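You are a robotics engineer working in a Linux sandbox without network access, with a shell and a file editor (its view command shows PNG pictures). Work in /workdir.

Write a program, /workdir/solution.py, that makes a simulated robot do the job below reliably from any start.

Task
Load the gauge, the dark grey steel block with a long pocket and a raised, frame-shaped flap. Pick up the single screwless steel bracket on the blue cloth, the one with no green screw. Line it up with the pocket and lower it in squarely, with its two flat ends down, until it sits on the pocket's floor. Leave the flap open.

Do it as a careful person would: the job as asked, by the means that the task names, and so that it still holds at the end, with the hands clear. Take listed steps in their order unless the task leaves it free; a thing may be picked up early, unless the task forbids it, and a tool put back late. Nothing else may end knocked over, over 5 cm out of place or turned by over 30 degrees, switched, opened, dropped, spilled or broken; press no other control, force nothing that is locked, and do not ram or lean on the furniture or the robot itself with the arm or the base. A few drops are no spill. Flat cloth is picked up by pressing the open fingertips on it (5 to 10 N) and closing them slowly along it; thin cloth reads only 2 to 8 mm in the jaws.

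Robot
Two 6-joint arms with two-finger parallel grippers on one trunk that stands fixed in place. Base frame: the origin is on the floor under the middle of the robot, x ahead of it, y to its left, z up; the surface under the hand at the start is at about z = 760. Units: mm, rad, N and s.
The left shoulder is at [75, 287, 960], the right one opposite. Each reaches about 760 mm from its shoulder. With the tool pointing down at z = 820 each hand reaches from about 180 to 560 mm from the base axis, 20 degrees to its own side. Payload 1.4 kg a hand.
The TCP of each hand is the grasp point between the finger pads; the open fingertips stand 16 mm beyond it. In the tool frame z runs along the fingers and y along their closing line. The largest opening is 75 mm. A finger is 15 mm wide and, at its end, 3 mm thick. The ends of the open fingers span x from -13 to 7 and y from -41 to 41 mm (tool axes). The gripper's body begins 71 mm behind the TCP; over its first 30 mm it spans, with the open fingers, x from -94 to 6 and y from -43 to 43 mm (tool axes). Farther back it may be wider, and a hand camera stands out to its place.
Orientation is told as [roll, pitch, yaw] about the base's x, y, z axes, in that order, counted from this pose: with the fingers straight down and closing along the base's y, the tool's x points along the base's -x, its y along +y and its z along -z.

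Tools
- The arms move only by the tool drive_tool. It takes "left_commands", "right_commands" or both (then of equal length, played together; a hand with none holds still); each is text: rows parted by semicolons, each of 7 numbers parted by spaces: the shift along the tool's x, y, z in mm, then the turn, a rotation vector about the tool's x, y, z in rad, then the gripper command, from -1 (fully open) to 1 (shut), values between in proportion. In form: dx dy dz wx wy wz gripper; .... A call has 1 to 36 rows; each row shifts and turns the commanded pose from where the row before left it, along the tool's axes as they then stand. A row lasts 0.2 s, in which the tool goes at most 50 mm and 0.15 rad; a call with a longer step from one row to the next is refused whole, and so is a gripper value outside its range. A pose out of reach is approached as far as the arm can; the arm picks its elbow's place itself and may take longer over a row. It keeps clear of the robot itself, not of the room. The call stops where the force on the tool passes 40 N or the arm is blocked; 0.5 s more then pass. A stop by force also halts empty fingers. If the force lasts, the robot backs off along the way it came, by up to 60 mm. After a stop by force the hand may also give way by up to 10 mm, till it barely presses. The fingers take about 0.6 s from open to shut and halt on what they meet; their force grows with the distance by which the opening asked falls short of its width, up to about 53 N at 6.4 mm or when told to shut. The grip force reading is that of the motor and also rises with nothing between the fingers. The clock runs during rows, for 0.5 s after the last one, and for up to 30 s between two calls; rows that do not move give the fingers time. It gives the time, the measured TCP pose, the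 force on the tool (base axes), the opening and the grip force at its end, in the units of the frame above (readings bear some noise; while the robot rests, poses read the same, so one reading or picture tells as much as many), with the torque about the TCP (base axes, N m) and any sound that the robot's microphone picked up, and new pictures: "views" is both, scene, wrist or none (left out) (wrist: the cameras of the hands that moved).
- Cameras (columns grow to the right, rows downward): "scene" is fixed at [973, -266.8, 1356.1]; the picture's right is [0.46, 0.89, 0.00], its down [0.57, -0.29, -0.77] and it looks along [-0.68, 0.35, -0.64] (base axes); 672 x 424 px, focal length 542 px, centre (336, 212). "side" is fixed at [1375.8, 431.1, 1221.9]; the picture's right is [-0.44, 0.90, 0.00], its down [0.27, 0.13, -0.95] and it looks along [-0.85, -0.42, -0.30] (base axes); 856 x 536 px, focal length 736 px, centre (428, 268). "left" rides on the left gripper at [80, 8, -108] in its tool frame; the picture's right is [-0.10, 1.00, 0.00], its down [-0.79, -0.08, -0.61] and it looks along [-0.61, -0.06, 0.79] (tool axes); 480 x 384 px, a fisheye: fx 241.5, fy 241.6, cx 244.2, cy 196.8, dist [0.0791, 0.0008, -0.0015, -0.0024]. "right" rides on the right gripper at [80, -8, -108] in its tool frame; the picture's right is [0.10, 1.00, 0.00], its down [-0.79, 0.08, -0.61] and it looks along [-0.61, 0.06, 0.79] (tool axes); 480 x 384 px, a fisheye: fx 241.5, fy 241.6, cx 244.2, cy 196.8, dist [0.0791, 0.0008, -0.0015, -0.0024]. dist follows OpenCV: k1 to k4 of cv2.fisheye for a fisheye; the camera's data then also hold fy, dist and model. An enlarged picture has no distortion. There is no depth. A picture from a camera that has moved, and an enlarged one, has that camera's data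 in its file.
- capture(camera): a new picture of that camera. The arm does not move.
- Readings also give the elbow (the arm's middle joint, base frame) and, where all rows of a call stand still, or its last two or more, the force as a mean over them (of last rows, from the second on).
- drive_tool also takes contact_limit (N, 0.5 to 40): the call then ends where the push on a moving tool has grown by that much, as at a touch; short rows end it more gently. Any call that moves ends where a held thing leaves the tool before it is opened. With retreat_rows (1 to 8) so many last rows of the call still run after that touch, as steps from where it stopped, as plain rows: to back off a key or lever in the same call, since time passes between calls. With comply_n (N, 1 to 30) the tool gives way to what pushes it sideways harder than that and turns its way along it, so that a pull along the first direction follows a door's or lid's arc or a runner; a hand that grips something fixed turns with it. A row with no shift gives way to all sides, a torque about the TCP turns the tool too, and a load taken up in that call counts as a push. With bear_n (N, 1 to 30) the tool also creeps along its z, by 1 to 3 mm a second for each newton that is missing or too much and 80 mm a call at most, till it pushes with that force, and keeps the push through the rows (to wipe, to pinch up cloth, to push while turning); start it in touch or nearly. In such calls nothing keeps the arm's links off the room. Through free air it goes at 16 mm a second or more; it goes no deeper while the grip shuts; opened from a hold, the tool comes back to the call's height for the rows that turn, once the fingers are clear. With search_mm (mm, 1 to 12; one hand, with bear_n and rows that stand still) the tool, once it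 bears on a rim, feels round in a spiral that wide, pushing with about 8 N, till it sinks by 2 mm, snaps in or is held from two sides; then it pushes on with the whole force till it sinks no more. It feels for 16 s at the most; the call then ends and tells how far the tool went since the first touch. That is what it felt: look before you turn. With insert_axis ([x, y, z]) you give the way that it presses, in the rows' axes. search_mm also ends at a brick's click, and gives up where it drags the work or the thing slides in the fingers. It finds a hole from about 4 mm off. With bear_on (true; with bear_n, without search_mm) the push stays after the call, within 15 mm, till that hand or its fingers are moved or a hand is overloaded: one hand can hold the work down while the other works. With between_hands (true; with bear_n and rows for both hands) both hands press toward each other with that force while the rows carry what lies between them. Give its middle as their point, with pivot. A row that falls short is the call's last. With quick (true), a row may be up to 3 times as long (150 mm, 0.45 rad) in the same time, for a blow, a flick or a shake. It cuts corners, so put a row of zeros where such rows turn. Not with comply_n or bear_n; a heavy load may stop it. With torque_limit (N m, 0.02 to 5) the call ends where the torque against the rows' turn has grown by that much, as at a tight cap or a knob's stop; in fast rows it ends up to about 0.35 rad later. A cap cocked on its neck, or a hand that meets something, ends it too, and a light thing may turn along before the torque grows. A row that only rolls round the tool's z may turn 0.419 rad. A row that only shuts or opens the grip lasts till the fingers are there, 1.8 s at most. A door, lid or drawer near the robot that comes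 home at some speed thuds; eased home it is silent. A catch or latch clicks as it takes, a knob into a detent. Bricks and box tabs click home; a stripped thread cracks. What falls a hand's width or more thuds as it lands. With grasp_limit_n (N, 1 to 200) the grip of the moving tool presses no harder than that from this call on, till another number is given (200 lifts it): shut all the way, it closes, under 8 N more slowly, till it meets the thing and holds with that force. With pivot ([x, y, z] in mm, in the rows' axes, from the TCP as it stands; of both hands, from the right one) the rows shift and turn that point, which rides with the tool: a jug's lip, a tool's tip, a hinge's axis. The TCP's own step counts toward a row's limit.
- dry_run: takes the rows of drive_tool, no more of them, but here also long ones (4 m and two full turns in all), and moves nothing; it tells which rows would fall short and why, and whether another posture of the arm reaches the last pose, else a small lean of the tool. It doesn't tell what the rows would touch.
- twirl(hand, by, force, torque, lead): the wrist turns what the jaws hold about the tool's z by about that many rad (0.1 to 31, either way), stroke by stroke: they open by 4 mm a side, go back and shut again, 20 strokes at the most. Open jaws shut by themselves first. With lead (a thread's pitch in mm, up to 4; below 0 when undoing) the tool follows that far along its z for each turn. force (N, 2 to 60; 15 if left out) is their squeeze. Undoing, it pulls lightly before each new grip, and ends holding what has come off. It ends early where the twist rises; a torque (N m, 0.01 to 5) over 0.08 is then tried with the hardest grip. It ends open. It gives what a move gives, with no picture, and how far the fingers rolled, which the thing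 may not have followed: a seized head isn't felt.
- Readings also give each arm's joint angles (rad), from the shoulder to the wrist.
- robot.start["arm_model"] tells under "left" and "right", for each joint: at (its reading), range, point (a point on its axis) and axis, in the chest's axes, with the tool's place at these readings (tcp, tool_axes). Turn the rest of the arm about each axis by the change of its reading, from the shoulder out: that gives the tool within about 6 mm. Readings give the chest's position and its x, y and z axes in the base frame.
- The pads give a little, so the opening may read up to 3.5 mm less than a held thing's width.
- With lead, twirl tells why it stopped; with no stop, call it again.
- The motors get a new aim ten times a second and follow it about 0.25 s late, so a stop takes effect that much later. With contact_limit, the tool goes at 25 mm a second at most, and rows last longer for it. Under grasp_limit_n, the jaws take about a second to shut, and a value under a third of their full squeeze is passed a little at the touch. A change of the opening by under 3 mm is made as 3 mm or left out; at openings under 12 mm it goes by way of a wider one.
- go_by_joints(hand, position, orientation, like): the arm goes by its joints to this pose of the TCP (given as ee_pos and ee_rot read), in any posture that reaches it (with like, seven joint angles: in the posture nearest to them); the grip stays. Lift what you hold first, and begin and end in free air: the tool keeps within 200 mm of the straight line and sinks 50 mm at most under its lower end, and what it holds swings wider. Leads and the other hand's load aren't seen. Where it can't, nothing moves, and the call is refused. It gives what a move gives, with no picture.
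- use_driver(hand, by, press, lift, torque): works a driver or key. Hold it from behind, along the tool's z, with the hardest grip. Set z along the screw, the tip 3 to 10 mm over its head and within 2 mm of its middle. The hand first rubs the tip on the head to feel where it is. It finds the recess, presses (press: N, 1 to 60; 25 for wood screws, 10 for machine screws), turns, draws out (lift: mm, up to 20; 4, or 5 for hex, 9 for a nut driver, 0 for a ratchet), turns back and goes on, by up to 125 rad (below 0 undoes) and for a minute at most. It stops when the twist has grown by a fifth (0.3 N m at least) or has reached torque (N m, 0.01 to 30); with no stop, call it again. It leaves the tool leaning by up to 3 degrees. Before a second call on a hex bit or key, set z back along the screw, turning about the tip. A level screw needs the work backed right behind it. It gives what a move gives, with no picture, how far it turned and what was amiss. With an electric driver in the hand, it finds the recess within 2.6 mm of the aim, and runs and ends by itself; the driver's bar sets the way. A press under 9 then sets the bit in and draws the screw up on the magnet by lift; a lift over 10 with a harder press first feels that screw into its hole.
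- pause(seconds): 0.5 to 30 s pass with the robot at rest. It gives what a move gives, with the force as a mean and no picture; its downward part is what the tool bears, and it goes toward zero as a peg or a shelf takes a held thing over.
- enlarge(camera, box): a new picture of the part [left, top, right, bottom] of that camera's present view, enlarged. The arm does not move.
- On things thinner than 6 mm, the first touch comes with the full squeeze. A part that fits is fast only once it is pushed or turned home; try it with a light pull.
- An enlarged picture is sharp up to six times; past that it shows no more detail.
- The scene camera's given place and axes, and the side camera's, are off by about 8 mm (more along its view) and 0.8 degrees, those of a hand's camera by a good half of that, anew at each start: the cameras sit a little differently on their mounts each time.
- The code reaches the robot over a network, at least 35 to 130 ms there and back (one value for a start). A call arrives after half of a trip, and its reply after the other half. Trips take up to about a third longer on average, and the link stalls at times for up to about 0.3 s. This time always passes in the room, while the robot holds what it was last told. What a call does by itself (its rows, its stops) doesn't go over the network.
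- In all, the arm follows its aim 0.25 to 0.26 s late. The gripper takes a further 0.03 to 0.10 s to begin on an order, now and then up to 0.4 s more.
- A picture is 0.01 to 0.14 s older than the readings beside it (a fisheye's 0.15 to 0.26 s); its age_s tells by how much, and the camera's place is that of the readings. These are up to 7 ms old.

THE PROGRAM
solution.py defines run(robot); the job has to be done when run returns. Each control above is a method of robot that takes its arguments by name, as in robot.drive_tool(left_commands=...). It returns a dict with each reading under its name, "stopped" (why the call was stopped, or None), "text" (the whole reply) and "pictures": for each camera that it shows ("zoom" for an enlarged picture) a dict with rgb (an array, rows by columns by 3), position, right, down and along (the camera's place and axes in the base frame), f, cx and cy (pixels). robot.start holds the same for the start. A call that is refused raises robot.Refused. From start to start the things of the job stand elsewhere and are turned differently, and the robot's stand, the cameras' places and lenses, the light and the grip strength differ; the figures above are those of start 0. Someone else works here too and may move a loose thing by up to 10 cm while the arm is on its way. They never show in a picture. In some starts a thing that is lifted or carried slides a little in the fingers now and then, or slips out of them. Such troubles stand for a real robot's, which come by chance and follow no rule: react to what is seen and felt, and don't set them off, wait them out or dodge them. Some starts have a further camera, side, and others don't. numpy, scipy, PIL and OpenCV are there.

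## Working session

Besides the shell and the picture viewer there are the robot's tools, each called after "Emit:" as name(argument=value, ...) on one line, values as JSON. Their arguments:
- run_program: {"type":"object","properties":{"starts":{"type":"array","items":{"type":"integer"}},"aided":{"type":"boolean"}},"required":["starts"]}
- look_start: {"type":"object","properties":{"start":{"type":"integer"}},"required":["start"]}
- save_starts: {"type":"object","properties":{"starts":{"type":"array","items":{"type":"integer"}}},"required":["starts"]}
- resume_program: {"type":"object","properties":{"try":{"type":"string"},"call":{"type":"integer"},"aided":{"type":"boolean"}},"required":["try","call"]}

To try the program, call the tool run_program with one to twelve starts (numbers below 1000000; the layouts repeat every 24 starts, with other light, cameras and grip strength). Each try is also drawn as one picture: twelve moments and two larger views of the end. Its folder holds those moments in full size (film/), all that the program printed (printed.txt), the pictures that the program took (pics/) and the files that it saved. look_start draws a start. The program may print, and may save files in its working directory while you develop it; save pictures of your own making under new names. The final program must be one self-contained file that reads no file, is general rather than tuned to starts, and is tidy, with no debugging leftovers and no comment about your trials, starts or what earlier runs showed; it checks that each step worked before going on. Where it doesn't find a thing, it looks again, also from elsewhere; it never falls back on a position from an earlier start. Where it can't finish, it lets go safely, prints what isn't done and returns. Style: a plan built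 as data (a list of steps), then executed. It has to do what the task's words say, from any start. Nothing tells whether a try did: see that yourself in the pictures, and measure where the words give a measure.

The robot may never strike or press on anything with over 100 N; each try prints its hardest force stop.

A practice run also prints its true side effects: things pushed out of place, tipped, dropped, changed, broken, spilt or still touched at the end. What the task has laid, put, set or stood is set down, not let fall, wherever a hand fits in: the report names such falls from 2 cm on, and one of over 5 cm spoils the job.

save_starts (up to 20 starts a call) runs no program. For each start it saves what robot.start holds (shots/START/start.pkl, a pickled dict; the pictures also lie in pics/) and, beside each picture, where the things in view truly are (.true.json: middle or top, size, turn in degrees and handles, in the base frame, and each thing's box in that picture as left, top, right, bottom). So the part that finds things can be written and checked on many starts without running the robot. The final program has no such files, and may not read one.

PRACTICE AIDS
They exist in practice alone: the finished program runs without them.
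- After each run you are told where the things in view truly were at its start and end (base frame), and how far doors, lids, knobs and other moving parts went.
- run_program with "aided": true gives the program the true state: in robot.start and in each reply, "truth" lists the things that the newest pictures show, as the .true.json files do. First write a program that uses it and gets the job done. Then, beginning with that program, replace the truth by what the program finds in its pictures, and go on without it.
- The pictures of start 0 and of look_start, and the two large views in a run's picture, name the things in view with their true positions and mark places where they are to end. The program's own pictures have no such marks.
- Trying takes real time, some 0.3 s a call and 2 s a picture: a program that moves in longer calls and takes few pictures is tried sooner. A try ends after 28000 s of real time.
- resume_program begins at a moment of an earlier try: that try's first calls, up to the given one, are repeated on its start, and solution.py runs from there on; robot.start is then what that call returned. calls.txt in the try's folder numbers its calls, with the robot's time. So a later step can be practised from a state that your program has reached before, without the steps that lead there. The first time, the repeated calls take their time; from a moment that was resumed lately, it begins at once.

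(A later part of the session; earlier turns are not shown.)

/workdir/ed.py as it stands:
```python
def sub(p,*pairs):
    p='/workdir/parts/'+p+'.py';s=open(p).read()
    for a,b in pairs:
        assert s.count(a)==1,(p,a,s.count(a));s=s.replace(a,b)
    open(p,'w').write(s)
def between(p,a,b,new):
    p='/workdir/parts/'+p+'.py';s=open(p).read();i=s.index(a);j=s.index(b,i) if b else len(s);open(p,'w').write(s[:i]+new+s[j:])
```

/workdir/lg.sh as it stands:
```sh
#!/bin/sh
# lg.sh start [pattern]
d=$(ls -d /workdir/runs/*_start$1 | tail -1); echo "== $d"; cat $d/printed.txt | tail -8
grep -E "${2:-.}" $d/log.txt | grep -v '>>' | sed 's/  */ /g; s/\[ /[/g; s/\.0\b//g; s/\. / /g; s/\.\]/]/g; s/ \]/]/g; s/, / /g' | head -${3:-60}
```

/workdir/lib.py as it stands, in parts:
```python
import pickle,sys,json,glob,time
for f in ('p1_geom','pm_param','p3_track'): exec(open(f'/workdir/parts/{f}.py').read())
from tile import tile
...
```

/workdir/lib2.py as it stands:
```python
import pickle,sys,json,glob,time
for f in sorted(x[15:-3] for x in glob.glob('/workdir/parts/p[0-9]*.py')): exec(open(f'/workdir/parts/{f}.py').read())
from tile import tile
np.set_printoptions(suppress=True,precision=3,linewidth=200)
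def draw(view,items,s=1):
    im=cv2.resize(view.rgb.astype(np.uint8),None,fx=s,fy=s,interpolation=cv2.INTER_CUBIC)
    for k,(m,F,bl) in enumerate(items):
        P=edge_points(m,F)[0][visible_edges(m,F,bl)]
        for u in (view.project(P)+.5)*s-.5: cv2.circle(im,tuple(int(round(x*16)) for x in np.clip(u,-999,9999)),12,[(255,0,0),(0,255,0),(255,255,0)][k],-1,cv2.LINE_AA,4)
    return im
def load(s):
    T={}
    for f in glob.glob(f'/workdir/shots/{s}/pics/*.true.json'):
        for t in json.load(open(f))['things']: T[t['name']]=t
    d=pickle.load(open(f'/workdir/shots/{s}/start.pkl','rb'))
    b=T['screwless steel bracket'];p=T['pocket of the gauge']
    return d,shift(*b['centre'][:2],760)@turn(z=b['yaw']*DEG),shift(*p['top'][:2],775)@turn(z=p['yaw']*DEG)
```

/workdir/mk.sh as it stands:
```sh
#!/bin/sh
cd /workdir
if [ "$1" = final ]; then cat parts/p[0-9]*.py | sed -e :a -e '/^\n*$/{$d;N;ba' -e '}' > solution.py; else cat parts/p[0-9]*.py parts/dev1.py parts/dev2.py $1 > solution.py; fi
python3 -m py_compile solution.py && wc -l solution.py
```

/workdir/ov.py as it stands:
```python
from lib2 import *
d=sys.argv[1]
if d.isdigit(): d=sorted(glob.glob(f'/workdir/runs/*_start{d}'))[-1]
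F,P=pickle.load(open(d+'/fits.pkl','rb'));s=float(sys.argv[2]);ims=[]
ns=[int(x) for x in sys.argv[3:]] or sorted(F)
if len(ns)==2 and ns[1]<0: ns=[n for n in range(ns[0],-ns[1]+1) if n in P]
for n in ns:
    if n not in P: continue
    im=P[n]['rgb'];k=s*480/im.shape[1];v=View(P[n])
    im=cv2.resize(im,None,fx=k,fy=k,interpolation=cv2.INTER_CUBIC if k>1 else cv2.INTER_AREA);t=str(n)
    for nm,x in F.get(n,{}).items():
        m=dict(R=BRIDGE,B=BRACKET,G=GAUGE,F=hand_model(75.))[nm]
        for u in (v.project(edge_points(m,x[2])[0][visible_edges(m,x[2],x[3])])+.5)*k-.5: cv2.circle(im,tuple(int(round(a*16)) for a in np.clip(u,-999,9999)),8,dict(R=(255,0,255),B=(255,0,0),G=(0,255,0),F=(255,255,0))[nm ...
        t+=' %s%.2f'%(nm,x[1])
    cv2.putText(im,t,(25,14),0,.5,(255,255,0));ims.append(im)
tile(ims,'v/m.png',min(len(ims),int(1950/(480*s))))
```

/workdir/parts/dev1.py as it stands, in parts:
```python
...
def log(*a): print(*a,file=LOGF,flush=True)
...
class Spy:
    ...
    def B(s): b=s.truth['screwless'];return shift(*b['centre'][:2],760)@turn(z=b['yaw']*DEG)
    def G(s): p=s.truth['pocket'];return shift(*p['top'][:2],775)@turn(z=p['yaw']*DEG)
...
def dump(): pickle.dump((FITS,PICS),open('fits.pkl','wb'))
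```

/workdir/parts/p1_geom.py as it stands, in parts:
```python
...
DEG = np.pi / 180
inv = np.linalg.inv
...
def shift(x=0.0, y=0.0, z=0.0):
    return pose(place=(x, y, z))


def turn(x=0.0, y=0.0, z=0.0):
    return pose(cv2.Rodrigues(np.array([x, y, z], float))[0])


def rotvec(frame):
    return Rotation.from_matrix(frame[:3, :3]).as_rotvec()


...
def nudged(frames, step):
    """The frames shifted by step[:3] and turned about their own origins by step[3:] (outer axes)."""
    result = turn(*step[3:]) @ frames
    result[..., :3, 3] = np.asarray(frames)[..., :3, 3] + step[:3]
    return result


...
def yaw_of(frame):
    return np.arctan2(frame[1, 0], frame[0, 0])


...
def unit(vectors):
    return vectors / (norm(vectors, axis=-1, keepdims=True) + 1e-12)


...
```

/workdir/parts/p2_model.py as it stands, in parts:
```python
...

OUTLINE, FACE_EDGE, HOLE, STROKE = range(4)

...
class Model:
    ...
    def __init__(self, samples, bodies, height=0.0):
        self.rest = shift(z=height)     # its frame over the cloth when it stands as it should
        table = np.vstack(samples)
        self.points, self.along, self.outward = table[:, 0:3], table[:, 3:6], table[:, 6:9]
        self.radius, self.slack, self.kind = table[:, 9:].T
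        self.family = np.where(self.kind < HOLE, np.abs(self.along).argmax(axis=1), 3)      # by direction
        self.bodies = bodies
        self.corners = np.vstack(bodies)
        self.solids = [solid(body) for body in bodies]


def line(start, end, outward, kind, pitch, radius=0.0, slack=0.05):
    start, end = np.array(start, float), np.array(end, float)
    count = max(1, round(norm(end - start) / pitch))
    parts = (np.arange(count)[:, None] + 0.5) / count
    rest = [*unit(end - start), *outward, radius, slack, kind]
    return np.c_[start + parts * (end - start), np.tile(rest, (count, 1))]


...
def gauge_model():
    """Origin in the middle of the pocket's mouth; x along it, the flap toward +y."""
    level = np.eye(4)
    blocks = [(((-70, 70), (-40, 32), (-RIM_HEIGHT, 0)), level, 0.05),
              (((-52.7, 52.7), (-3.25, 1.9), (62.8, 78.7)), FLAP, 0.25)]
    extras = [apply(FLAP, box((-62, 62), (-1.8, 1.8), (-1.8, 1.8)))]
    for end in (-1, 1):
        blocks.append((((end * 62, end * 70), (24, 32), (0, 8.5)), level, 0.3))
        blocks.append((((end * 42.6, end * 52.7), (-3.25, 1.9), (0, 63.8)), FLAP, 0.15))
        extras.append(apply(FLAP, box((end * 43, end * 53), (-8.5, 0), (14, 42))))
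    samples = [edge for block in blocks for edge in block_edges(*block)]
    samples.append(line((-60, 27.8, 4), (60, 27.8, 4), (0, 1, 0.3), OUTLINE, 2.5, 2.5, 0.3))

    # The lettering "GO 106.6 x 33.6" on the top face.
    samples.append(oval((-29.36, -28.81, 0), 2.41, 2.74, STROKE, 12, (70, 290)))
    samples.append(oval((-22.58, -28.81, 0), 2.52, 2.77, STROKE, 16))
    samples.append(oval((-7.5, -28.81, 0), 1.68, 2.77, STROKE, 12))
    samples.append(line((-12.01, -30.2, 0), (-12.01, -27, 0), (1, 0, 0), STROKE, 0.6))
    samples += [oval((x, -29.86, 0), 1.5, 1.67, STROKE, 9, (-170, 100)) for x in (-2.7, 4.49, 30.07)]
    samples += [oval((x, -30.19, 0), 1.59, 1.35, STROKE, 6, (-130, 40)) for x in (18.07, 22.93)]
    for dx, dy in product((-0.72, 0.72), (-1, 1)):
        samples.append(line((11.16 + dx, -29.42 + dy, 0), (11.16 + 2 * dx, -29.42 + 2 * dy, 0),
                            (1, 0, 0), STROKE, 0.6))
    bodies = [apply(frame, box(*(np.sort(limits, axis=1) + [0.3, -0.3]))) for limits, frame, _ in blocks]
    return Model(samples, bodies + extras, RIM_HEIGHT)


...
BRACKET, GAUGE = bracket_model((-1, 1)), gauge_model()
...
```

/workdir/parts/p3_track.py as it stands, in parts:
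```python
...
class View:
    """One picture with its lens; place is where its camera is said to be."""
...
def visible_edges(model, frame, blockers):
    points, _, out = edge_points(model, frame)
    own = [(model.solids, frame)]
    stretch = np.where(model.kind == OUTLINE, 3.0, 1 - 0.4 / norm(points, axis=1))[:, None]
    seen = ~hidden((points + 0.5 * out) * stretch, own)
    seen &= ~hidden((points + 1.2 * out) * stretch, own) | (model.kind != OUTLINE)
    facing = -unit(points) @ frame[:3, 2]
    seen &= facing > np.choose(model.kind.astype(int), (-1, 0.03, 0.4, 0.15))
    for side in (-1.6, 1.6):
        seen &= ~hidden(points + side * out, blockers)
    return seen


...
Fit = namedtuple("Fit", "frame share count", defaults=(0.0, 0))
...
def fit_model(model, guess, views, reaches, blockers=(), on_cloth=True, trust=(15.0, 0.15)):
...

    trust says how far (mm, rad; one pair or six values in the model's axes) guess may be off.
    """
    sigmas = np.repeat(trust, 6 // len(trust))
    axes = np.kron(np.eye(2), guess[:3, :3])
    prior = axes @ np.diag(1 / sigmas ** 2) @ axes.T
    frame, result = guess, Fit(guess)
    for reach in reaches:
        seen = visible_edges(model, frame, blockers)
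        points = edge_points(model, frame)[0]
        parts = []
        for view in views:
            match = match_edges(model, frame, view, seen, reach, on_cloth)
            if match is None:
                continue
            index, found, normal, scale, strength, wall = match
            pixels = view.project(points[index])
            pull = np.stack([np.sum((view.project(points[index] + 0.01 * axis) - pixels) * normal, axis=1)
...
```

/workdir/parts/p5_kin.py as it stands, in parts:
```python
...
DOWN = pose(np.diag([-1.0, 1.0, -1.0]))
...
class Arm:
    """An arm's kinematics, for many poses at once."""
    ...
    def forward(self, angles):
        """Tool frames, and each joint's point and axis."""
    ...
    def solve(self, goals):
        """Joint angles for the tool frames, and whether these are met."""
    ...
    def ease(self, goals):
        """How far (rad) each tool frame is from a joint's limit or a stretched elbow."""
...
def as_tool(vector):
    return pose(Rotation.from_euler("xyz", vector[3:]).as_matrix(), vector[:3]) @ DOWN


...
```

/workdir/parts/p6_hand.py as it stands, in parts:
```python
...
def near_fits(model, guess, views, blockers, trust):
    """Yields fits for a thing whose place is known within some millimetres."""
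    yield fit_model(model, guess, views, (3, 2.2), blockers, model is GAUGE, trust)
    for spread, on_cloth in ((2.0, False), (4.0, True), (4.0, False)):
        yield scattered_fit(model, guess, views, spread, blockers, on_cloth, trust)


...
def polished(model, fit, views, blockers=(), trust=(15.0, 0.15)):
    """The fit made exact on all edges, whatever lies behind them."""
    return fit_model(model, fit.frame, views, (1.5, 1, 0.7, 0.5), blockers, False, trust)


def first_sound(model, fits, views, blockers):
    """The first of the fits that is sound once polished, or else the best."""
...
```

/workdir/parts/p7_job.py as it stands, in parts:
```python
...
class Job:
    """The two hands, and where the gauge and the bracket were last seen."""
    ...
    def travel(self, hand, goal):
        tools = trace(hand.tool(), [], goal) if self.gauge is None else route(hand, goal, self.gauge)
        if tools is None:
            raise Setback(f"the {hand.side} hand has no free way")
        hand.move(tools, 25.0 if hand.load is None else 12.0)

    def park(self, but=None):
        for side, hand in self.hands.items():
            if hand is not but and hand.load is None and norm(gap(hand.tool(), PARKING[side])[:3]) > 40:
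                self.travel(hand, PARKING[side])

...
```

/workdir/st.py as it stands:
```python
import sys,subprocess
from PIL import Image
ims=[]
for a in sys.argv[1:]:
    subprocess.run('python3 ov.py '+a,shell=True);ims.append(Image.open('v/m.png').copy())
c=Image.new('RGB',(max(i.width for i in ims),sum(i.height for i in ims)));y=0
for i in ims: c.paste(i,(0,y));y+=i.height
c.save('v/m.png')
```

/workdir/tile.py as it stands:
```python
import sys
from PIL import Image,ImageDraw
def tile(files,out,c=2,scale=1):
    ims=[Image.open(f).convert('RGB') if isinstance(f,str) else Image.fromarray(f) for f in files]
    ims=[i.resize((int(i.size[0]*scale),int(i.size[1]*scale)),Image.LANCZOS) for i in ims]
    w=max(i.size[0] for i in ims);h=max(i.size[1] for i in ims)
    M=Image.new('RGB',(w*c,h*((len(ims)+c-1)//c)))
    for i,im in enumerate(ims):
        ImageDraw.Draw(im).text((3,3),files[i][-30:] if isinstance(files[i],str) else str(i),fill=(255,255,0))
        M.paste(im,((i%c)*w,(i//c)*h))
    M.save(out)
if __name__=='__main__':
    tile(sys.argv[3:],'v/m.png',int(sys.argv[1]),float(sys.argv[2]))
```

View /workdir/v/m.png

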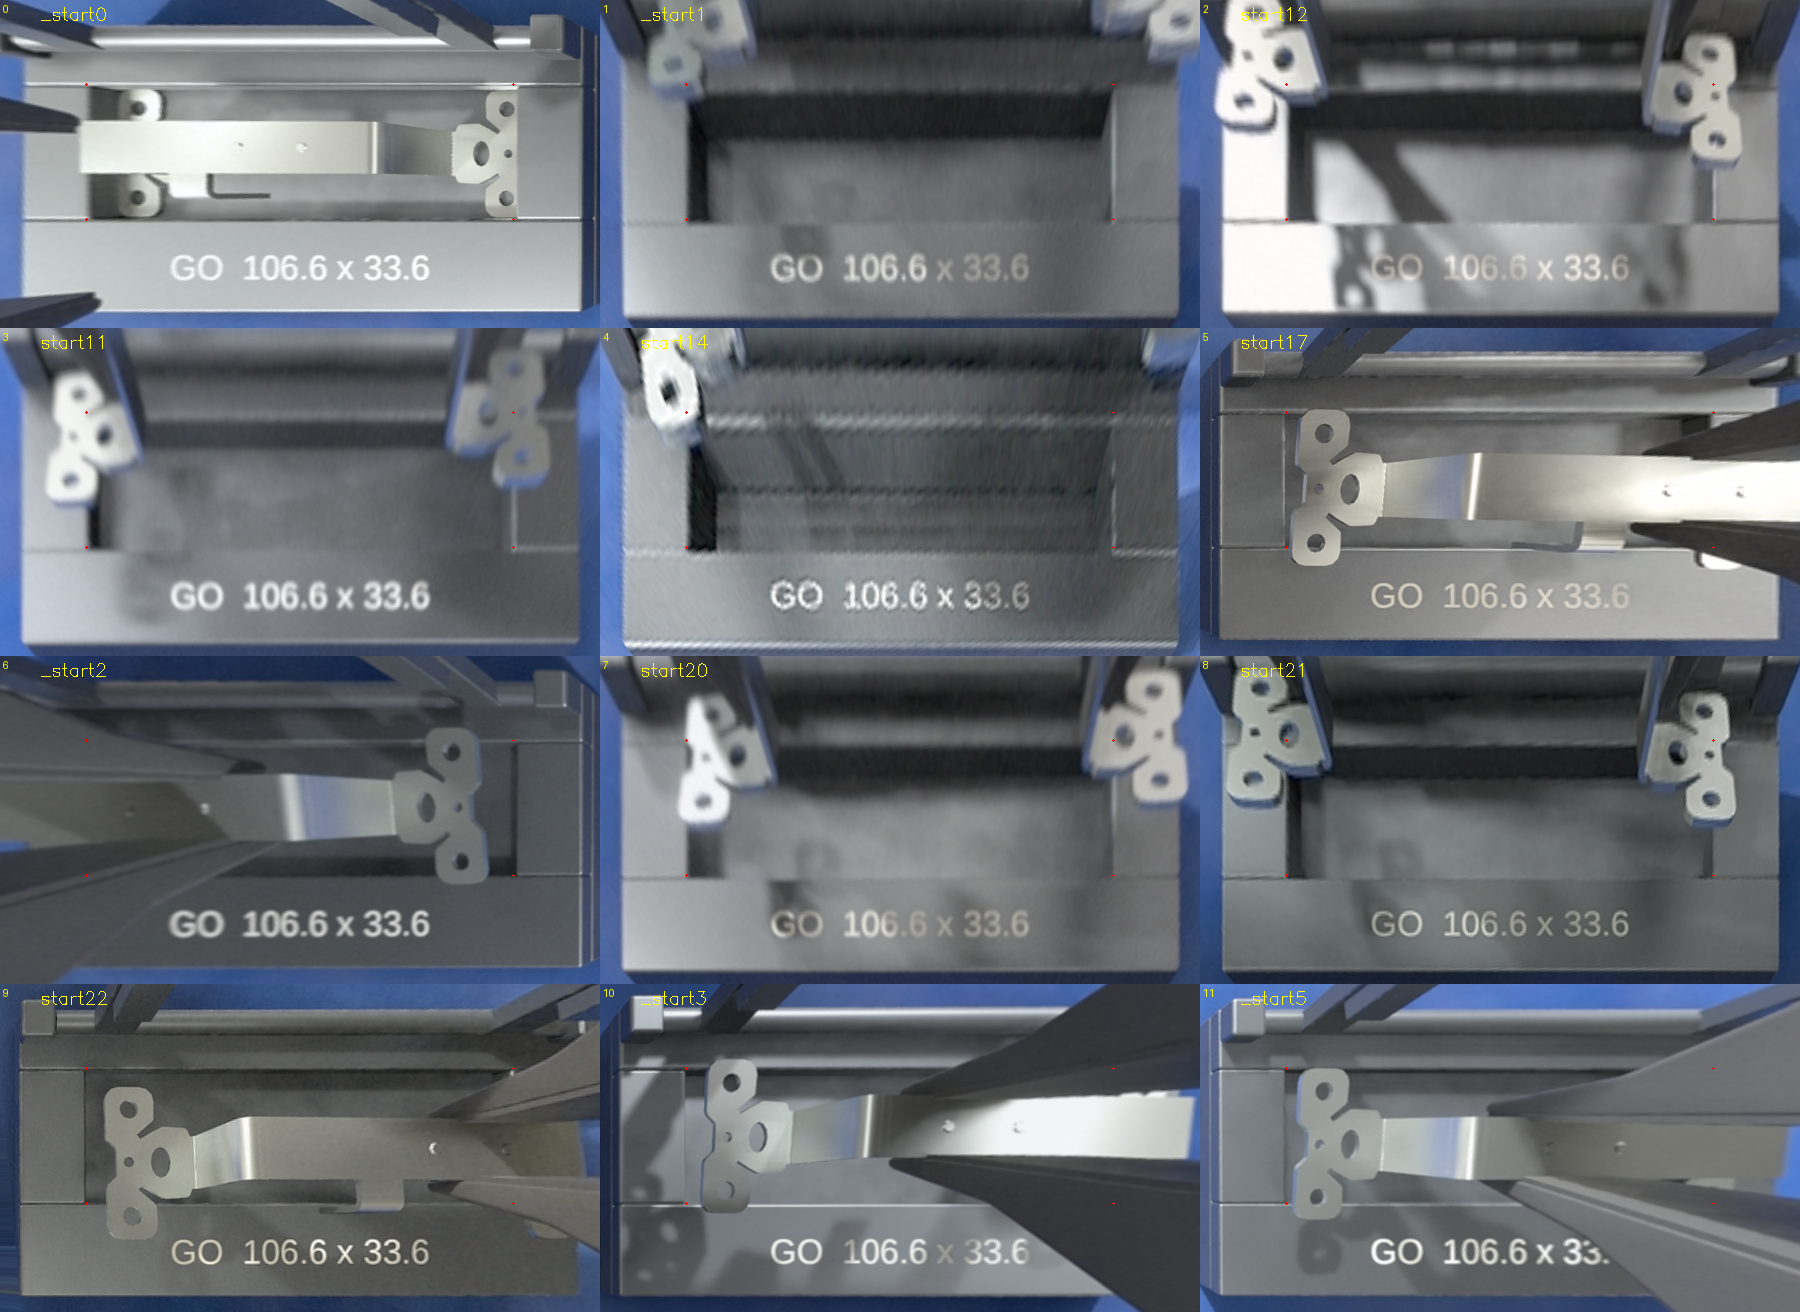

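```bash
cd /workdir && python3 - <<'E'
from ed import *
sub('p2_model',("OUTLINE, FACE_EDGE, HOLE, STROKE = range(4)","OUTLINE, FACE_EDGE, HOLE, STROKE, SEAM = range(5)"),
("np.abs(self.along).argmax(axis=1), 3)      # by direction","np.abs(self.along).argmax(axis=1), self.kind + 1).astype(int)"),
("""    # The lettering""","""    # The pocket's rim, the seams that prolong its sides, and the top face's ends.
    for side in (-1, 1):
        samples.append(line((-50, side * 17.1, 0), (50, side * 17.1, 0), (0, 1, 0), SEAM, 6.0, slack=0.3))
        samples.append(line((side * 53.6, -15, 0), (side * 53.6, 15, 0), (1, 0, 0), SEAM, 2.0, slack=0.3))
        samples.append(line((side * 69.7, -37, 0), (side * 69.7, 21, 0), (1, 0, 0), SEAM, 3.0, slack=0.3))
        for y in (-16.8, 16.8):
            samples.append(line((side * 55.5, y, 0), (side * 68, y, 0), (0, 1, 0), SEAM, 0.8, slack=0.3))

    # The lettering"""))
sub('p3_track',("(-1, 0.03, 0.4, 0.15))","(-1, 0.03, 0.4, 0.15, 0.4))"),
("        seen = visible_edges(model, frame, blockers)\n","        seen = visible_edges(model, frame, blockers) & ~((model.kind == SEAM) & on_cloth)\n"))
E
cat > t12.py <<'E'
from lib2 import *
import copy
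def six(T): return np.r_[T[:3,3],Rotation.from_matrix(T[:3,:3]).as_euler('xyz')/DEG].round(2)
NEW=GAUGE;OLD=copy.copy(NEW);k=NEW.kind!=SEAM
for a in 'points along outward radius slack kind family'.split(): setattr(OLD,a,getattr(NEW,a)[k])
for d in sorted(glob.glob('runs/01[45]_*')):
    F,P=pickle.load(open(d+'/fits.pkl','rb'))
    ns=[int(l.split()[0]) for l in open(d+'/log.txt') if (' L 5' in l and l.strip().endswith(('[770.0, 791.0]','[770.0, 790.0]'))) or ' measure ' in l][-9:]
    if not ns: continue
    out=[]
    for GAUGE in (OLD,NEW):
        rng=np.random.default_rng(0);E=[]
        for n in ns:
            v=[View(P[n])];G=F[n]['G'];B=F[n]['B']
            for k in range(2):
                g=nudged(G[2],rng.normal(size=6)*[1,1,1,.004,.004,.004])
                f=first_sound(GAUGE,near_fits(GAUGE,g,v,G[3],(8.,.03)),v,G[3])
                r=inv(f.frame)@B[2];r=r@turn(z=round(yaw_of(r)/np.pi)*np.pi)
                E.append(np.r_[f.share,six(r)[:5]+[0,0,6,0,0]])
        E=np.array(E);out.append('%.2f %s'%(E[:,0].min(),np.abs(E[:,1:]).max(0).round(1)))
    print(d[-7:],len(ns),*out)
E
time python3 t12.py
```

```text
_start0 3 0.78 [0.1 0.2 0.1 0.3 0.2] 0.83 [0.1 0.2 0.1 0.3 0.2]
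_start1 3 0.77 [0.3 0.4 0.3 0.5 0.2] 0.77 [0.3 0.4 0.3 0.5 0.2]
start12 3 0.87 [0.3 0.5 0.4 0.7 0.1] 0.87 [0.3 0.5 0.4 0.8 0.1]
_start4 2 0.77 [0.7 0.3 0.3 0.2 0.3] 0.78 [0.8 0.3 0.3 0.1 0.2]
start11 9 0.64 [1.4 0.8 2.3 0.9 1.7] 0.71 [1.1 0.8 2.4 1.5 0.6]
start14 3 0.78 [0.2 0.7 0.7 1.4 0.4] 0.78 [0.2 0.7 0.7 1.4 0.4]
start17 3 0.93 [0.2 0.4 0.5 0.8 0.1] 0.94 [0.2 0.4 0.5 0.8 0.1]
_start2 2 0.80 [0.6 0.4 0.5 0.5 0.3] 0.84 [0.6 0.4 0.6 0.5 0.3]
start20 3 0.90 [0.3 0.4 0.3 0.5 0.1] 0.92 [0.3 0.4 0.3 0.5 0.1]
start21 3 0.94 [0.4 0.1 0.1 0.7 0. ] 0.95 [0.4 0.2 0.1 0.7 0. ]
start22 6 0.94 [0.2 0.3 0.6 2.1 1.1] 0.95 [0.2 0.3 0.6 2.  1.1]
_start3 1 0.96 [0.3 0.3 0.3 0.2 0.1] 0.98 [0.2 0.3 0.3 0.2 0.1]
_start5 3 0.93 [0.7 0.3 0.3 0.6 0.3] 0.96 [0.7 0.3 0.3 0.7 0.3]
_start6 4 0.93 [0.2 0.2 0.6 1.9 0.2] 0.94 [0.1 0.2 0.6 1.9 0.2]
real	3m0.405s
user	2m59.428s
sys	0m0.394s
```

```bash
cd /workdir && cat > t13.py <<'E'
from lib2 import *
def six(T): return np.r_[T[:3,3],Rotation.from_matrix(T[:3,:3]).as_euler('xyz')/DEG].round(1)
F,P=pickle.load(open('runs/015_start11/fits.pkl','rb'))
for n in (298,306):
    v=[View(P[n])];G=F[n]['G'];B=F[n]['B'];g=G[2]
    c=list(near_fits(GAUGE,g,v,G[3],(8.,.03)))
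    c+=[Fit(shift(*k*unit(g[:3,3]))@g) for k in (-4,-2,0,2,4)]
    for f in c:
        f=polished(GAUGE,f,v,G[3]);print(n,'%.2f %d'%(f.share,f.count),six(inv(f.frame)@B[2]))
E
python3 t13.py
```

```text
298 0.72 297 [ 0.   0.4 -4.9  0.3  0.9 -0.6]
298 0.77 308 [-0.1  0.2 -5.7 -0.4  0.2 -0.4]
298 0.72 298 [ 0.   0.4 -4.8  0.3  0.9 -0.6]
298 0.74 313 [ 0.1  0.8 -4.  -0.1 -0.  -0.3]
298 0.76 304 [-0.1  0.2 -5.7 -0.5  0.2 -0.4]
298 0.74 313 [ 0.1  0.8 -4.  -0.1 -0.1 -0.3]
298 0.74 313 [ 0.1  0.7 -4.  -0.1 -0.  -0.3]
298 0.70 321 [ 1.2  0.7 -4.   0.5 -0.4 -0.2]
298 0.58 271 [ 2.4  1.2 -1.4  1.9  0.3 -0.4]
306 0.71 295 [ 0.   0.5 -4.6 -0.7  0.9 -0.3]
306 0.78 313 [-0.1  0.2 -5.6 -1.5  0.3 -0.1]
306 0.71 296 [ 0.   0.5 -4.6 -0.7  0.9 -0.3]
306 0.73 311 [ 0.1  0.8 -3.8 -1.1  0.   0.1]
306 0.78 312 [-0.1  0.2 -5.6 -1.5  0.3 -0.1]
306 0.73 310 [ 0.1  0.8 -3.8 -1.1  0.   0.1]
306 0.71 317 [ 1.1  0.7 -3.7 -0.  -0.6  0.2]
306 0.68 314 [ 1.3  0.8 -3.7 -0.6 -0.5  0.2]
306 0.68 311 [ 1.3  0.8 -3.7 -0.6 -0.4  0.2]
```

```bash
cd /workdir; grep -A14 '^## 26 ' runs/015_start22/replies.txt | cut -c1-250; ./lg.sh 22 ' L [45]' 12 | cut -c1-120 | tail -12;  ./lg.sh 14 'sight|afar|!!|plan ' 60 | sed -n '19,50p' | cut -c1-120; python3 st.py "22 1 50 59 108" "14 1 57 66 75 84"
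```

```text
## 26 drive_tool {'right_commands': '5.690571 -6.581643 0.148102 -0.000316 0.005830 -0.010207 1.000000; 5.756501 -6.5'} 
 clock: 39.0
left_ee_pos: [280.3, 380.4, 999.3]
left_ee_rot: [0.004, 0.0, 0.0]
left_force: [-1.0, -0.6, -1.1]
left_wrist_torque: [0.02, -0.05, -0.01]
left_gripper_width: 75.0
left_grip_force: 0.0
left_joint angles: [-0.293, 0.016, 0.0, 1.733, 1.391, 1.574, -0.293]
left_elbow: [82.9, 307.1, 1223.9]
right_ee_pos: [301.8, -148.9, 822.4]
right_ee_rot: [0.058, -0.653, 0.439]
right_force: [3.7, 3.2, -1.7]
right_wrist_torque: [-0.02, 0.04, -0.04]
right_gripper_width: 66.4
169 L 4 G0.98/367 B0.93/251 [0.2 0.1 0.2 -5.5 -6.4 3] F [0 1 0] lag [-1 3 3 -23 1 5] [770 794]
171 L 5 G0.94/364 B0.90/247 [0.2 0.1 0.2 -6.4 -6.6 2.2] F [1 4 -0] lag [-2 -4 11 -32 -1 8] [770 792]
173 L 5 G0.94/361 B0.91/248 [0.1 0.2 0.2 -5.6 -6.9 1.2] F [3 5 -1] lag [-2 -2 11 -29 -2 6] [770 791]
175 L 5 G0.97/331 B0.91/245 [0.1 0.2 0.1 -4.3 -6.3 -0.3] F [1 3 1] lag [-4 2 8 -25 -7 5] [770 791]
177 L 5 G0.97/329 B0.94/253 [0.3 0 0.1 -4.3 -5.2 -0.6] F [-1 -1 3] lag [-4 18 4 -20 -8 7] [770 792]
179 L 5 G0.97/327 B0.94/251 [0.2 -0 0 -4.3 -5 -0.7] F [-2 -1 5] lag [-5 28 -2 -16 -10 5] [770 792]
181 L 5 G0.98/334 B0.93/253 [0.2 0.3 0.1 -3.9 -5 -0.2] F [-3 -4 4] lag [-4 28 3 -25 -8 6] [770 792]
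183 L 5 G0.97/330 B0.94/253 [0.2 0.2 -0 -4.1 -4.5 -0.4] F [-3 -3 5] lag [-5 30 11 -36 -9 5] [770 792]
185 L 5 G0.98/337 B0.97/266 [0.3 -0.1 0.2 -5.8 -5.1 0] F [-2 -1 5] lag [-4 33 10 -34 -6 7] [770 791]
220 L 4 G0.96/367 B0.96/264 [0.3 0.1 0.5 -5.7 -6.3 3.1] F [1 2 0] lag [1 -0 3 -31 2 7] [770 794]
222 L 5 G0.94/364 B0.96/262 [0.3 0 0.3 -5.8 -6.5 2.3] F [1 3 1] lag [-2 -3 12 -39 -4 8] [770 793]
224 L 5 G0.95/371 B0.94/256 [0.3 0.2 0.2 -6.7 -6.6 1.4] F [1 3 1] lag [-1 -2 14 -38 -4 8] [770 792]
57 sight right B0.96/432 [10.1 1.4 177.6] bias [3.2 2 -0.8]
57 !! pick_up Setback('the bracket needs another grip') ([557 40 770] 119 0 [760 780])
59 afar G0.99/397 [672 -118 -105]
61 afar B0.99/444 [560 38 117]
 plan look at the gauge ['right' '[-0 -11 22 180 44 -90]']
 plan pick up the bracket ['right' 'grip w67 [0 11 22 0 -44 -90] cost 0.57']
 plan G [671.62 -118.18 775 -0 -0 -104.83] B [560.19 37.95 760 0 0 117.47]
61 << make_plan cpu 0.8 ([557 40 770] 119 0 [760 780])
63 sight right G0.99/705 [0.4 -0.1 -0.1] bias [1.2 1.8 -1]
65 sight right G0.94/419 [-2.8 1.9 0.5] bias [1.5 1.4 -1.3]
66 sight right B0.97/433 [-0.4 3.9 -179.8] bias [3.3 1.9 -0.8]
66 !! pick_up Setback('the bracket needs another grip') ([557 40 770] 119 0 [760 780])
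68 afar G0.99/396 [672 -118 -105]
70 afar B0.99/444 [561 38 117]
 plan look at the gauge ['right' '[-0 -11 22 180 44 -90]']
 plan pick up the bracket ['right' 'grip w67 [0 11 22 0 -44 -90] cost 0.57']
 plan G [672 -118.3 775 -0 -0 -104.99] B [560.58 37.83 760 0 0 117.33]
70 << make_plan cpu 0.8 ([557 40 770] 119 0 [760 780])
72 sight right G0.99/706 [0 -0 0] bias [1.4 1.8 -1.1]
74 sight right G0.93/417 [-2.7 1.4 0.4] bias [1.2 1.5 -1.2]
75 sight right B0.95/431 [-0.4 3.6 -179.7] bias [3.1 1.9 -0.8]
75 !! pick_up Setback('the bracket needs another grip') ([557 40 770] 119 0 [760 780])
77 afar G0.99/398 [672 -118 -105]
79 afar B0.99/444 [561 38 117]
 plan look at the gauge ['right' '[-0 -11 22 180 44 -90]']
 plan pick up the bracket ['right' 'grip w67 [0 11 22 0 -44 -90] cost 0.57']
 plan G [671.99 -118.35 775 -0 -0 -104.96] B [560.59 37.79 760 0 0 117.36]
79 << make_plan cpu 0.8 ([557 40 770] 119 0 [760 780])
81 sight right G0.99/711 [0 -0 0] bias [1.7 1.7 -1.1]
83 sight right G0.94/414 [-2.6 1.8 0.5] bias [1.2 1.5 -1.3]
84 sight right B0.95/455 [-0.5 3.6 0.5] bias [3.2 1.8 -0.9]
87 sight right B0.28/156 R0.45/103 None bias [3.2 1.8 -0.9]
```

View /workdir/v/m.png

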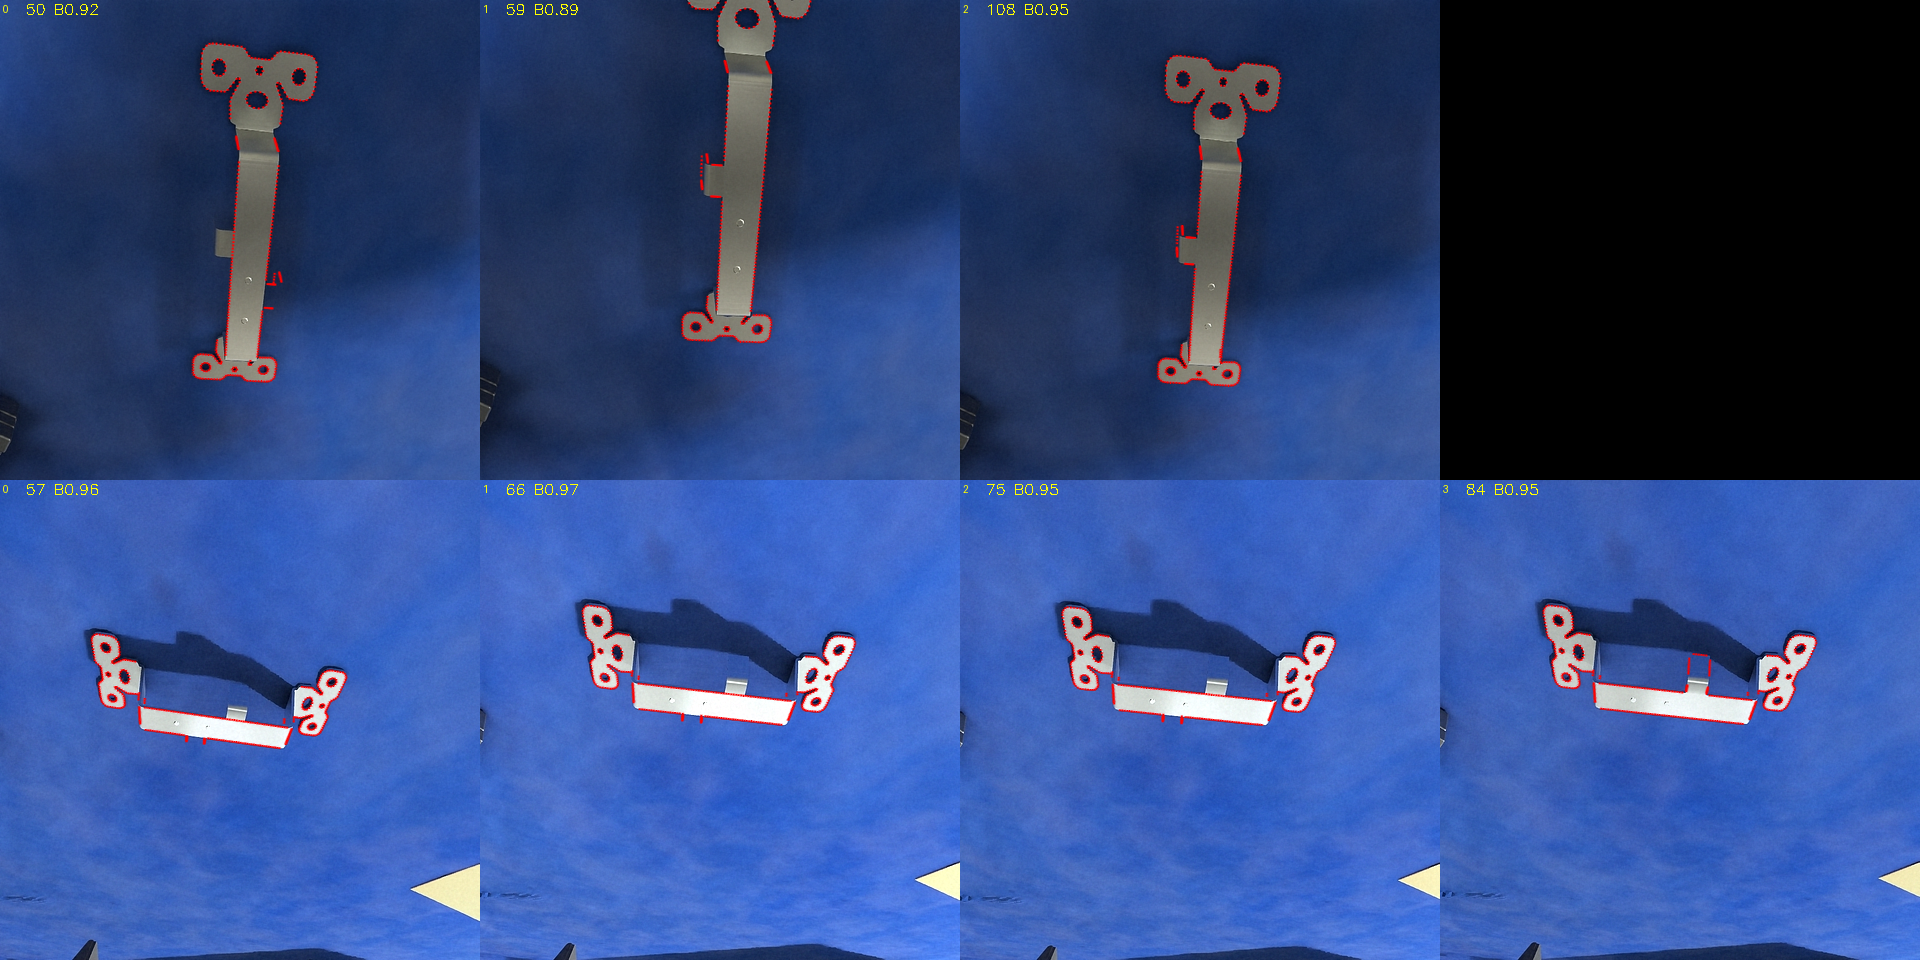

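```bash
cd /workdir && grep -A24 '^## 26 ' runs/015_start22/replies.txt | tail -10 | cut -c1-400; grep -h -i -E 'short|stopped|reach' runs/01[2-5]*/replies.txt | cut -c1-220 | sort | uniq -c | sort -rn | head; cat > t13.py <<'E'
from lib2 import *
rows=[]
for d in sorted(glob.glob('runs/01[345]_*')):
    F,P=pickle.load(open(d+'/fits.pkl','rb'))
    for l in open(d+'/log.txt'):
        w=l.split()
        if len(w)>2 and w[1] in('sight','afar') and 'None' not in l and 'B' in F.get(int(w[0]),{}):
            n=int(w[0]);B=F[n]['B'];v=[View(P[n])]
            a,b=sorted([polished(BRACKET,Fit(B[2]@turn(z=y)),v,B[3]) for y in (0,np.pi)],key=lambda f:-f.count)
            rows.append((a.count-b.count,round(a.count*a.share-b.count*b.share),round(a.share-b.share,2),d[5:],n,w[1]))
rows.sort();print(len(rows))
for r in rows[:12]: print(*r)
E
python3 t13.py
```

```text
right_grip_force: 60.2
right_joint angles: [0.55, -0.075, 0.0, 2.698, -0.136, 1.581, 0.089]
right_elbow: [60.0, -300.1, 1223.1]
right hand out of reach, approached as far as the arm can: row 29 (row 29: the arm would meet the robot's body; short by 4.0 mm and 0.0 rad)
right joints allow a turn about the tool's z of: [0.0, -2.269]
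chest position: [0.1, -0.1, 959.8]
chest axes: [[1.0, 0.0, 0.0], [0.0, 1.0, 0.0], [0.0, 0.0, 1.0]]
## 27 capture {'camera': 'scene'} 
 taken
## 28 enlarge {'camera': 'scene', 'box': '[139, 245, 282, 351]'} 
      1 right hand out of reach, approached as far as the arm can: row 29 (row 29: the arm would meet the robot's body; short by 4.0 mm and 0.0 rad)
171
4 34 0.07 015_start14 79 afar
8 40 0.08 013_start1 4 afar
8 43 0.08 015_start14 92 afar
9 43 0.09 014_start1 4 afar
9 55 0.11 015_start14 4 afar
10 55 0.1 015_start14 70 afar
11 55 0.1 015_start14 61 afar
13 53 0.1 015_start22 70 afar
14 54 0.1 013_start0 55 sight
15 7 -0.02 015_start22 50 sight
15 46 0.09 015_start6 69 sight
17 68 0.11 015_start2 18 sight
```

```bash
cd /workdir && cat > parts/x5.py <<'E'
def run(robot):
    job=Job(robot);rng=np.random.default_rng(0);out=[]
    print(job.hands['right'].arm.limits)
    job.park()
    for side,sg in (('right',-1),('left',1)):
        h=job.hands[side];job.travel(h,shift(400,sg*250,900)@DOWN)
        V=np.c_[rng.uniform(230,480,3000),sg*rng.uniform(-200,420,3000),rng.uniform(790,930,3000),rng.uniform(-.2,.2,3000),-rng.uniform(0,.85,3000),rng.uniform(-1.9,1.9,3000)]
        T=np.array([as_tool(v) for v in V]);e=h.ease(T);ix=np.flatnonzero(e>0.03)[:250]
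        for i in ix:
            rel=inv(h.aim)@T[i];r=robot.dry_run(**{side+'_commands':' '.join('%.5f'%x for x in [*rel[:3,3],*rotvec(rel),-1])})
            out.append((side,V[i],h.arm.solve(T[i])[0][0],e[i],{k:v for k,v in r.items() if k!='pictures'}))
        job.park()
    pickle.dump(out,open('dry.pkl','wb'))
E
./mk.sh parts/x5.py
```

```text
1530 solution.py
```

Emit:
run_program(starts=[22], aided=true)

```text
start 22: the program ran to its end; ended at 89 s after 506 calls; force stops 0; side effects: none; picture: runs/016_start22/film.png
truly, at the start (base frame, mm): screwless steel bracket middle [446.0, 86.0, 770.0], turned 99.0 degrees; pocket of the gauge top [422.0, -218.0, 769.0], turned -47.0 degrees; flap of the gauge middle [447.0, -195.0, 821.0], turned to 100.0 degrees (shut 0.0, open 100.0); steel pocket gauge middle [419.0, -221.0, 772.0], turned -47.0 degrees; brown liner paper middle [420.0, 350.0, 760.0], its own corners [[557.0, 189.0, 760.0], [533.0, 528.0, 760.0], [283.0, 511.0, 760.0], [307.0, 172.0, 760.0]], 100% lying open
truly, at the end (base frame, mm): screwless steel bracket middle [446.0, 86.0, 770.0], turned 99.0 degrees; pocket of the gauge top [422.0, -218.0, 769.0], turned -47.0 degrees; brown liner paper middle [420.0, 350.0, 760.0], its own corners [[557.0, 189.0, 760.0], [533.0, 528.0, 760.0], [283.0, 511.0, 760.0], [307.0, 172.0, 760.0]], 100% lying open; flap of the gauge middle [447.0, -195.0, 821.0], turned to 100.0 degrees (shut 0.0, open 100.0); steel pocket gauge middle [419.0, -221.0, 772.0], turned -47.0 degrees; cream rag middle [540.0, -593.0, 777.0], its own corners [[533.0, -616.0, 761.0], [449.0, -607.0, 779.0], [533.0, -464.0, 761.0], [624.0, -603.0, 761.0]], 35% lying open
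truly, parts that move: flap of the gauge turns from 0 (shut) to 100 (open) degrees: 100 at the start, 100 to 100 on the way, 100 at the end
[[-2.58  3.02]
 [-1.54  2.06]
 [ 0.03  3.05]
 [-1.54  1.54]
 [ 0.03  3.11]
 [-2.06  2.06]]
```

```bash
cd /workdir && cat > t13.py <<'E'
from lib2 import *
import re,collections
D=pickle.load(open('runs/016_start22/dry.pkl','rb'));st=load(22)[0]
print(D[0][4]);print([x[4] for x in D if 'body' in x[4]['text']][0])
print(collections.Counter(re.sub(r'[-\d.]+','#',x[4]['text'])[:130] for x in D).most_common(8))
A={s:Arm(st,s) for s in('left','right')}
print(A['right'].points)
im=np.full((700,1400,3),255,np.uint8)
for s,v,q,e,r in D:
    p=A[s].forward(q[None])[1][0];sg=1 if s=='left' else -1
    c=(255,0,0) if 'body' in r['text'] else (0,160,0) if 'short' not in r['text'] else (0,0,255)
    cv2.circle(im,(int(200+sg*p[3][1]),int(600-p[3][0])),3,c,-1)
    cv2.circle(im,(int(700+(q[2]-1.4)*400),int(350-q[0]*150)),3,c,-1)
cv2.line(im,(200,0),(200,700),(0,0,0));cv2.line(im,(0,600),(700,600),(0,0,0))
for a in (2,2.5,3): cv2.line(im,(int(700+(a-1.4)*400),0),(int(700+(a-1.4)*400),700),(0,0,0))
cv2.imwrite('v/m.png',im[...,::-1])
E
python3 t13.py
```

```text
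{'stopped': None, 'text': 'every row is in reach', 'every row is in reach': '', 'truth': [{'name': 'screwless steel bracket', 'centre': [446.0, 86.0, 770.0], 'size': [106.0, 33.0, 20.0], 'yaw': 99.0, 'tilt': 0, 'foot_top_z': [760.0, 780.0]}, {'name': 'pocket of the gauge', 'top': [422.0, -218.0, 769.0], 'size': [107.0, 34.0], 'yaw': -47.0}, {'name': 'flap of the gauge', 'centre': [447.0, -195.0, 821.0], 'handles': [[451.0, -191.0, 853.0]], 'moves': 'turns', 'axis': [-0.68, 0.73, 0.0], 'pivot': [442.0, -199.0, 779.0], 'now': 100.0, 'shut_open': [0.0, 100.0]}, {'name': 'steel pocket gauge', 'centre': [419.0, -221.0, 772.0], 'size': [140.0, 72.0, 24.0], 'yaw': -47.0, 'tilt': 0, 'foot_top_z': [760.0, 784.0]}, {'name': 'brown liner paper', 'centre': [420.0, 350.0, 760.0], 'corners': [[283.0, 511.0, 760.0], [307.0, 172.0, 760.0], [557.0, 189.0, 760.0], [533.0, 528.0, 760.0]], 'top_z': 761.0, 'own_corners': [[557.0, 189.0, 760.0], [533.0, 528.0, 760.0], [283.0, 511.0, 760.0], [307.0, 172.0, 760.0]], 'lies_open': 1.0}, {'name': 'cream rag', 'centre': [540.0, -593.0, 777.0], 'corners': [[449.0, -607.0, 779.0], [540.0, -666.0, 778.0], [647.0, -566.0, 761.0], [533.0, -464.0, 761.0]], 'top_z': 818.0, 'own_corners': [[533.0, -616.0, 761.0], [449.0, -607.0, 779.0], [533.0, -464.0, 761.0], [624.0, -603.0, 761.0]], 'lies_open': 0.35}]}
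{'stopped': None, 'text': "right hand would fall short: row 1 (row 1: the arm would meet the robot's body; short by 13.0 mm and 0.052 rad; no clear posture reaches the last pose from here; it does with the tool turned by [-0.244, 0.052, -0.087] rad about the base axes)", 'right hand would fall short': "row 1 (row 1: the arm would meet the robot's body; short by 13.0 mm and 0.052 rad; no clear posture reaches the last pose from here; it does with the tool turned by [-0.244, 0.052, -0.087] rad about the base axes)", 'truth': [{'name': 'screwless steel bracket', 'centre': [446.0, 86.0, 770.0], 'size': [106.0, 33.0, 20.0], 'yaw': 99.0, 'tilt': 0, 'foot_top_z': [760.0, 780.0]}, {'name': 'pocket of the gauge', 'top': [422.0, -218.0, 769.0], 'size': [107.0, 34.0], 'yaw': -47.0}, {'name': 'flap of the gauge', 'centre': [447.0, -195.0, 821.0], 'handles': [[451.0, -191.0, 853.0]], 'moves': 'turns', 'axis': [-0.68, 0.73, 0.0], 'pivot': [442.0, -199.0, 779.0], 'now': 100.0, 'shut_open': [0.0, 100.0]}, {'name': 'steel pocket gauge', 'centre': [419.0, -221.0, 772.0], 'size': [140.0, 72.0, 24.0], 'yaw': -47.0, 'tilt': 0, 'foot_top_z': [760.0, 784.0]}, {'name': 'brown liner paper', 'centre': [420.0, 350.0, 760.0], 'corners': [[283.0, 511.0, 760.0], [307.0, 172.0, 760.0], [557.0, 189.0, 760.0], [533.0, 528.0, 760.0]], 'top_z': 761.0, 'own_corners': [[557.0, 189.0, 760.0], [533.0, 528.0, 760.0], [283.0, 511.0, 760.0], [307.0, 172.0, 760.0]], 'lies_open': 1.0}, {'name': 'cream rag', 'centre': [540.0, -593.0, 777.0], 'corners': [[449.0, -607.0, 779.0], [540.0, -666.0, 778.0], [647.0, -566.0, 761.0], [533.0, -464.0, 761.0]], 'top_z': 818.0, 'own_corners': [[533.0, -616.0, 761.0], [449.0, -607.0, 779.0], [533.0, -464.0, 761.0], [624.0, -603.0, 761.0]], 'lies_open': 0.35}]}
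[('every row is in reach', 485), ("right hand would fall short: row # (row #: the arm would meet the robot's body; short by # mm and # rad; no clear posture reaches ", 10), ("left hand would fall short: row # (row #: the arm would meet the robot's body; short by # mm and # rad; no clear posture reaches t", 5)]
[[  60.1 -300.1  918.9]
 [  79.6 -295.6  959.8]
 [ 120.4 -286.3 1220.5]
 [ 364.  -230.8 1254.7]
 [ 402.7 -222.  1180.8]
 [ 364.2 -230.6 1145.4]]
```

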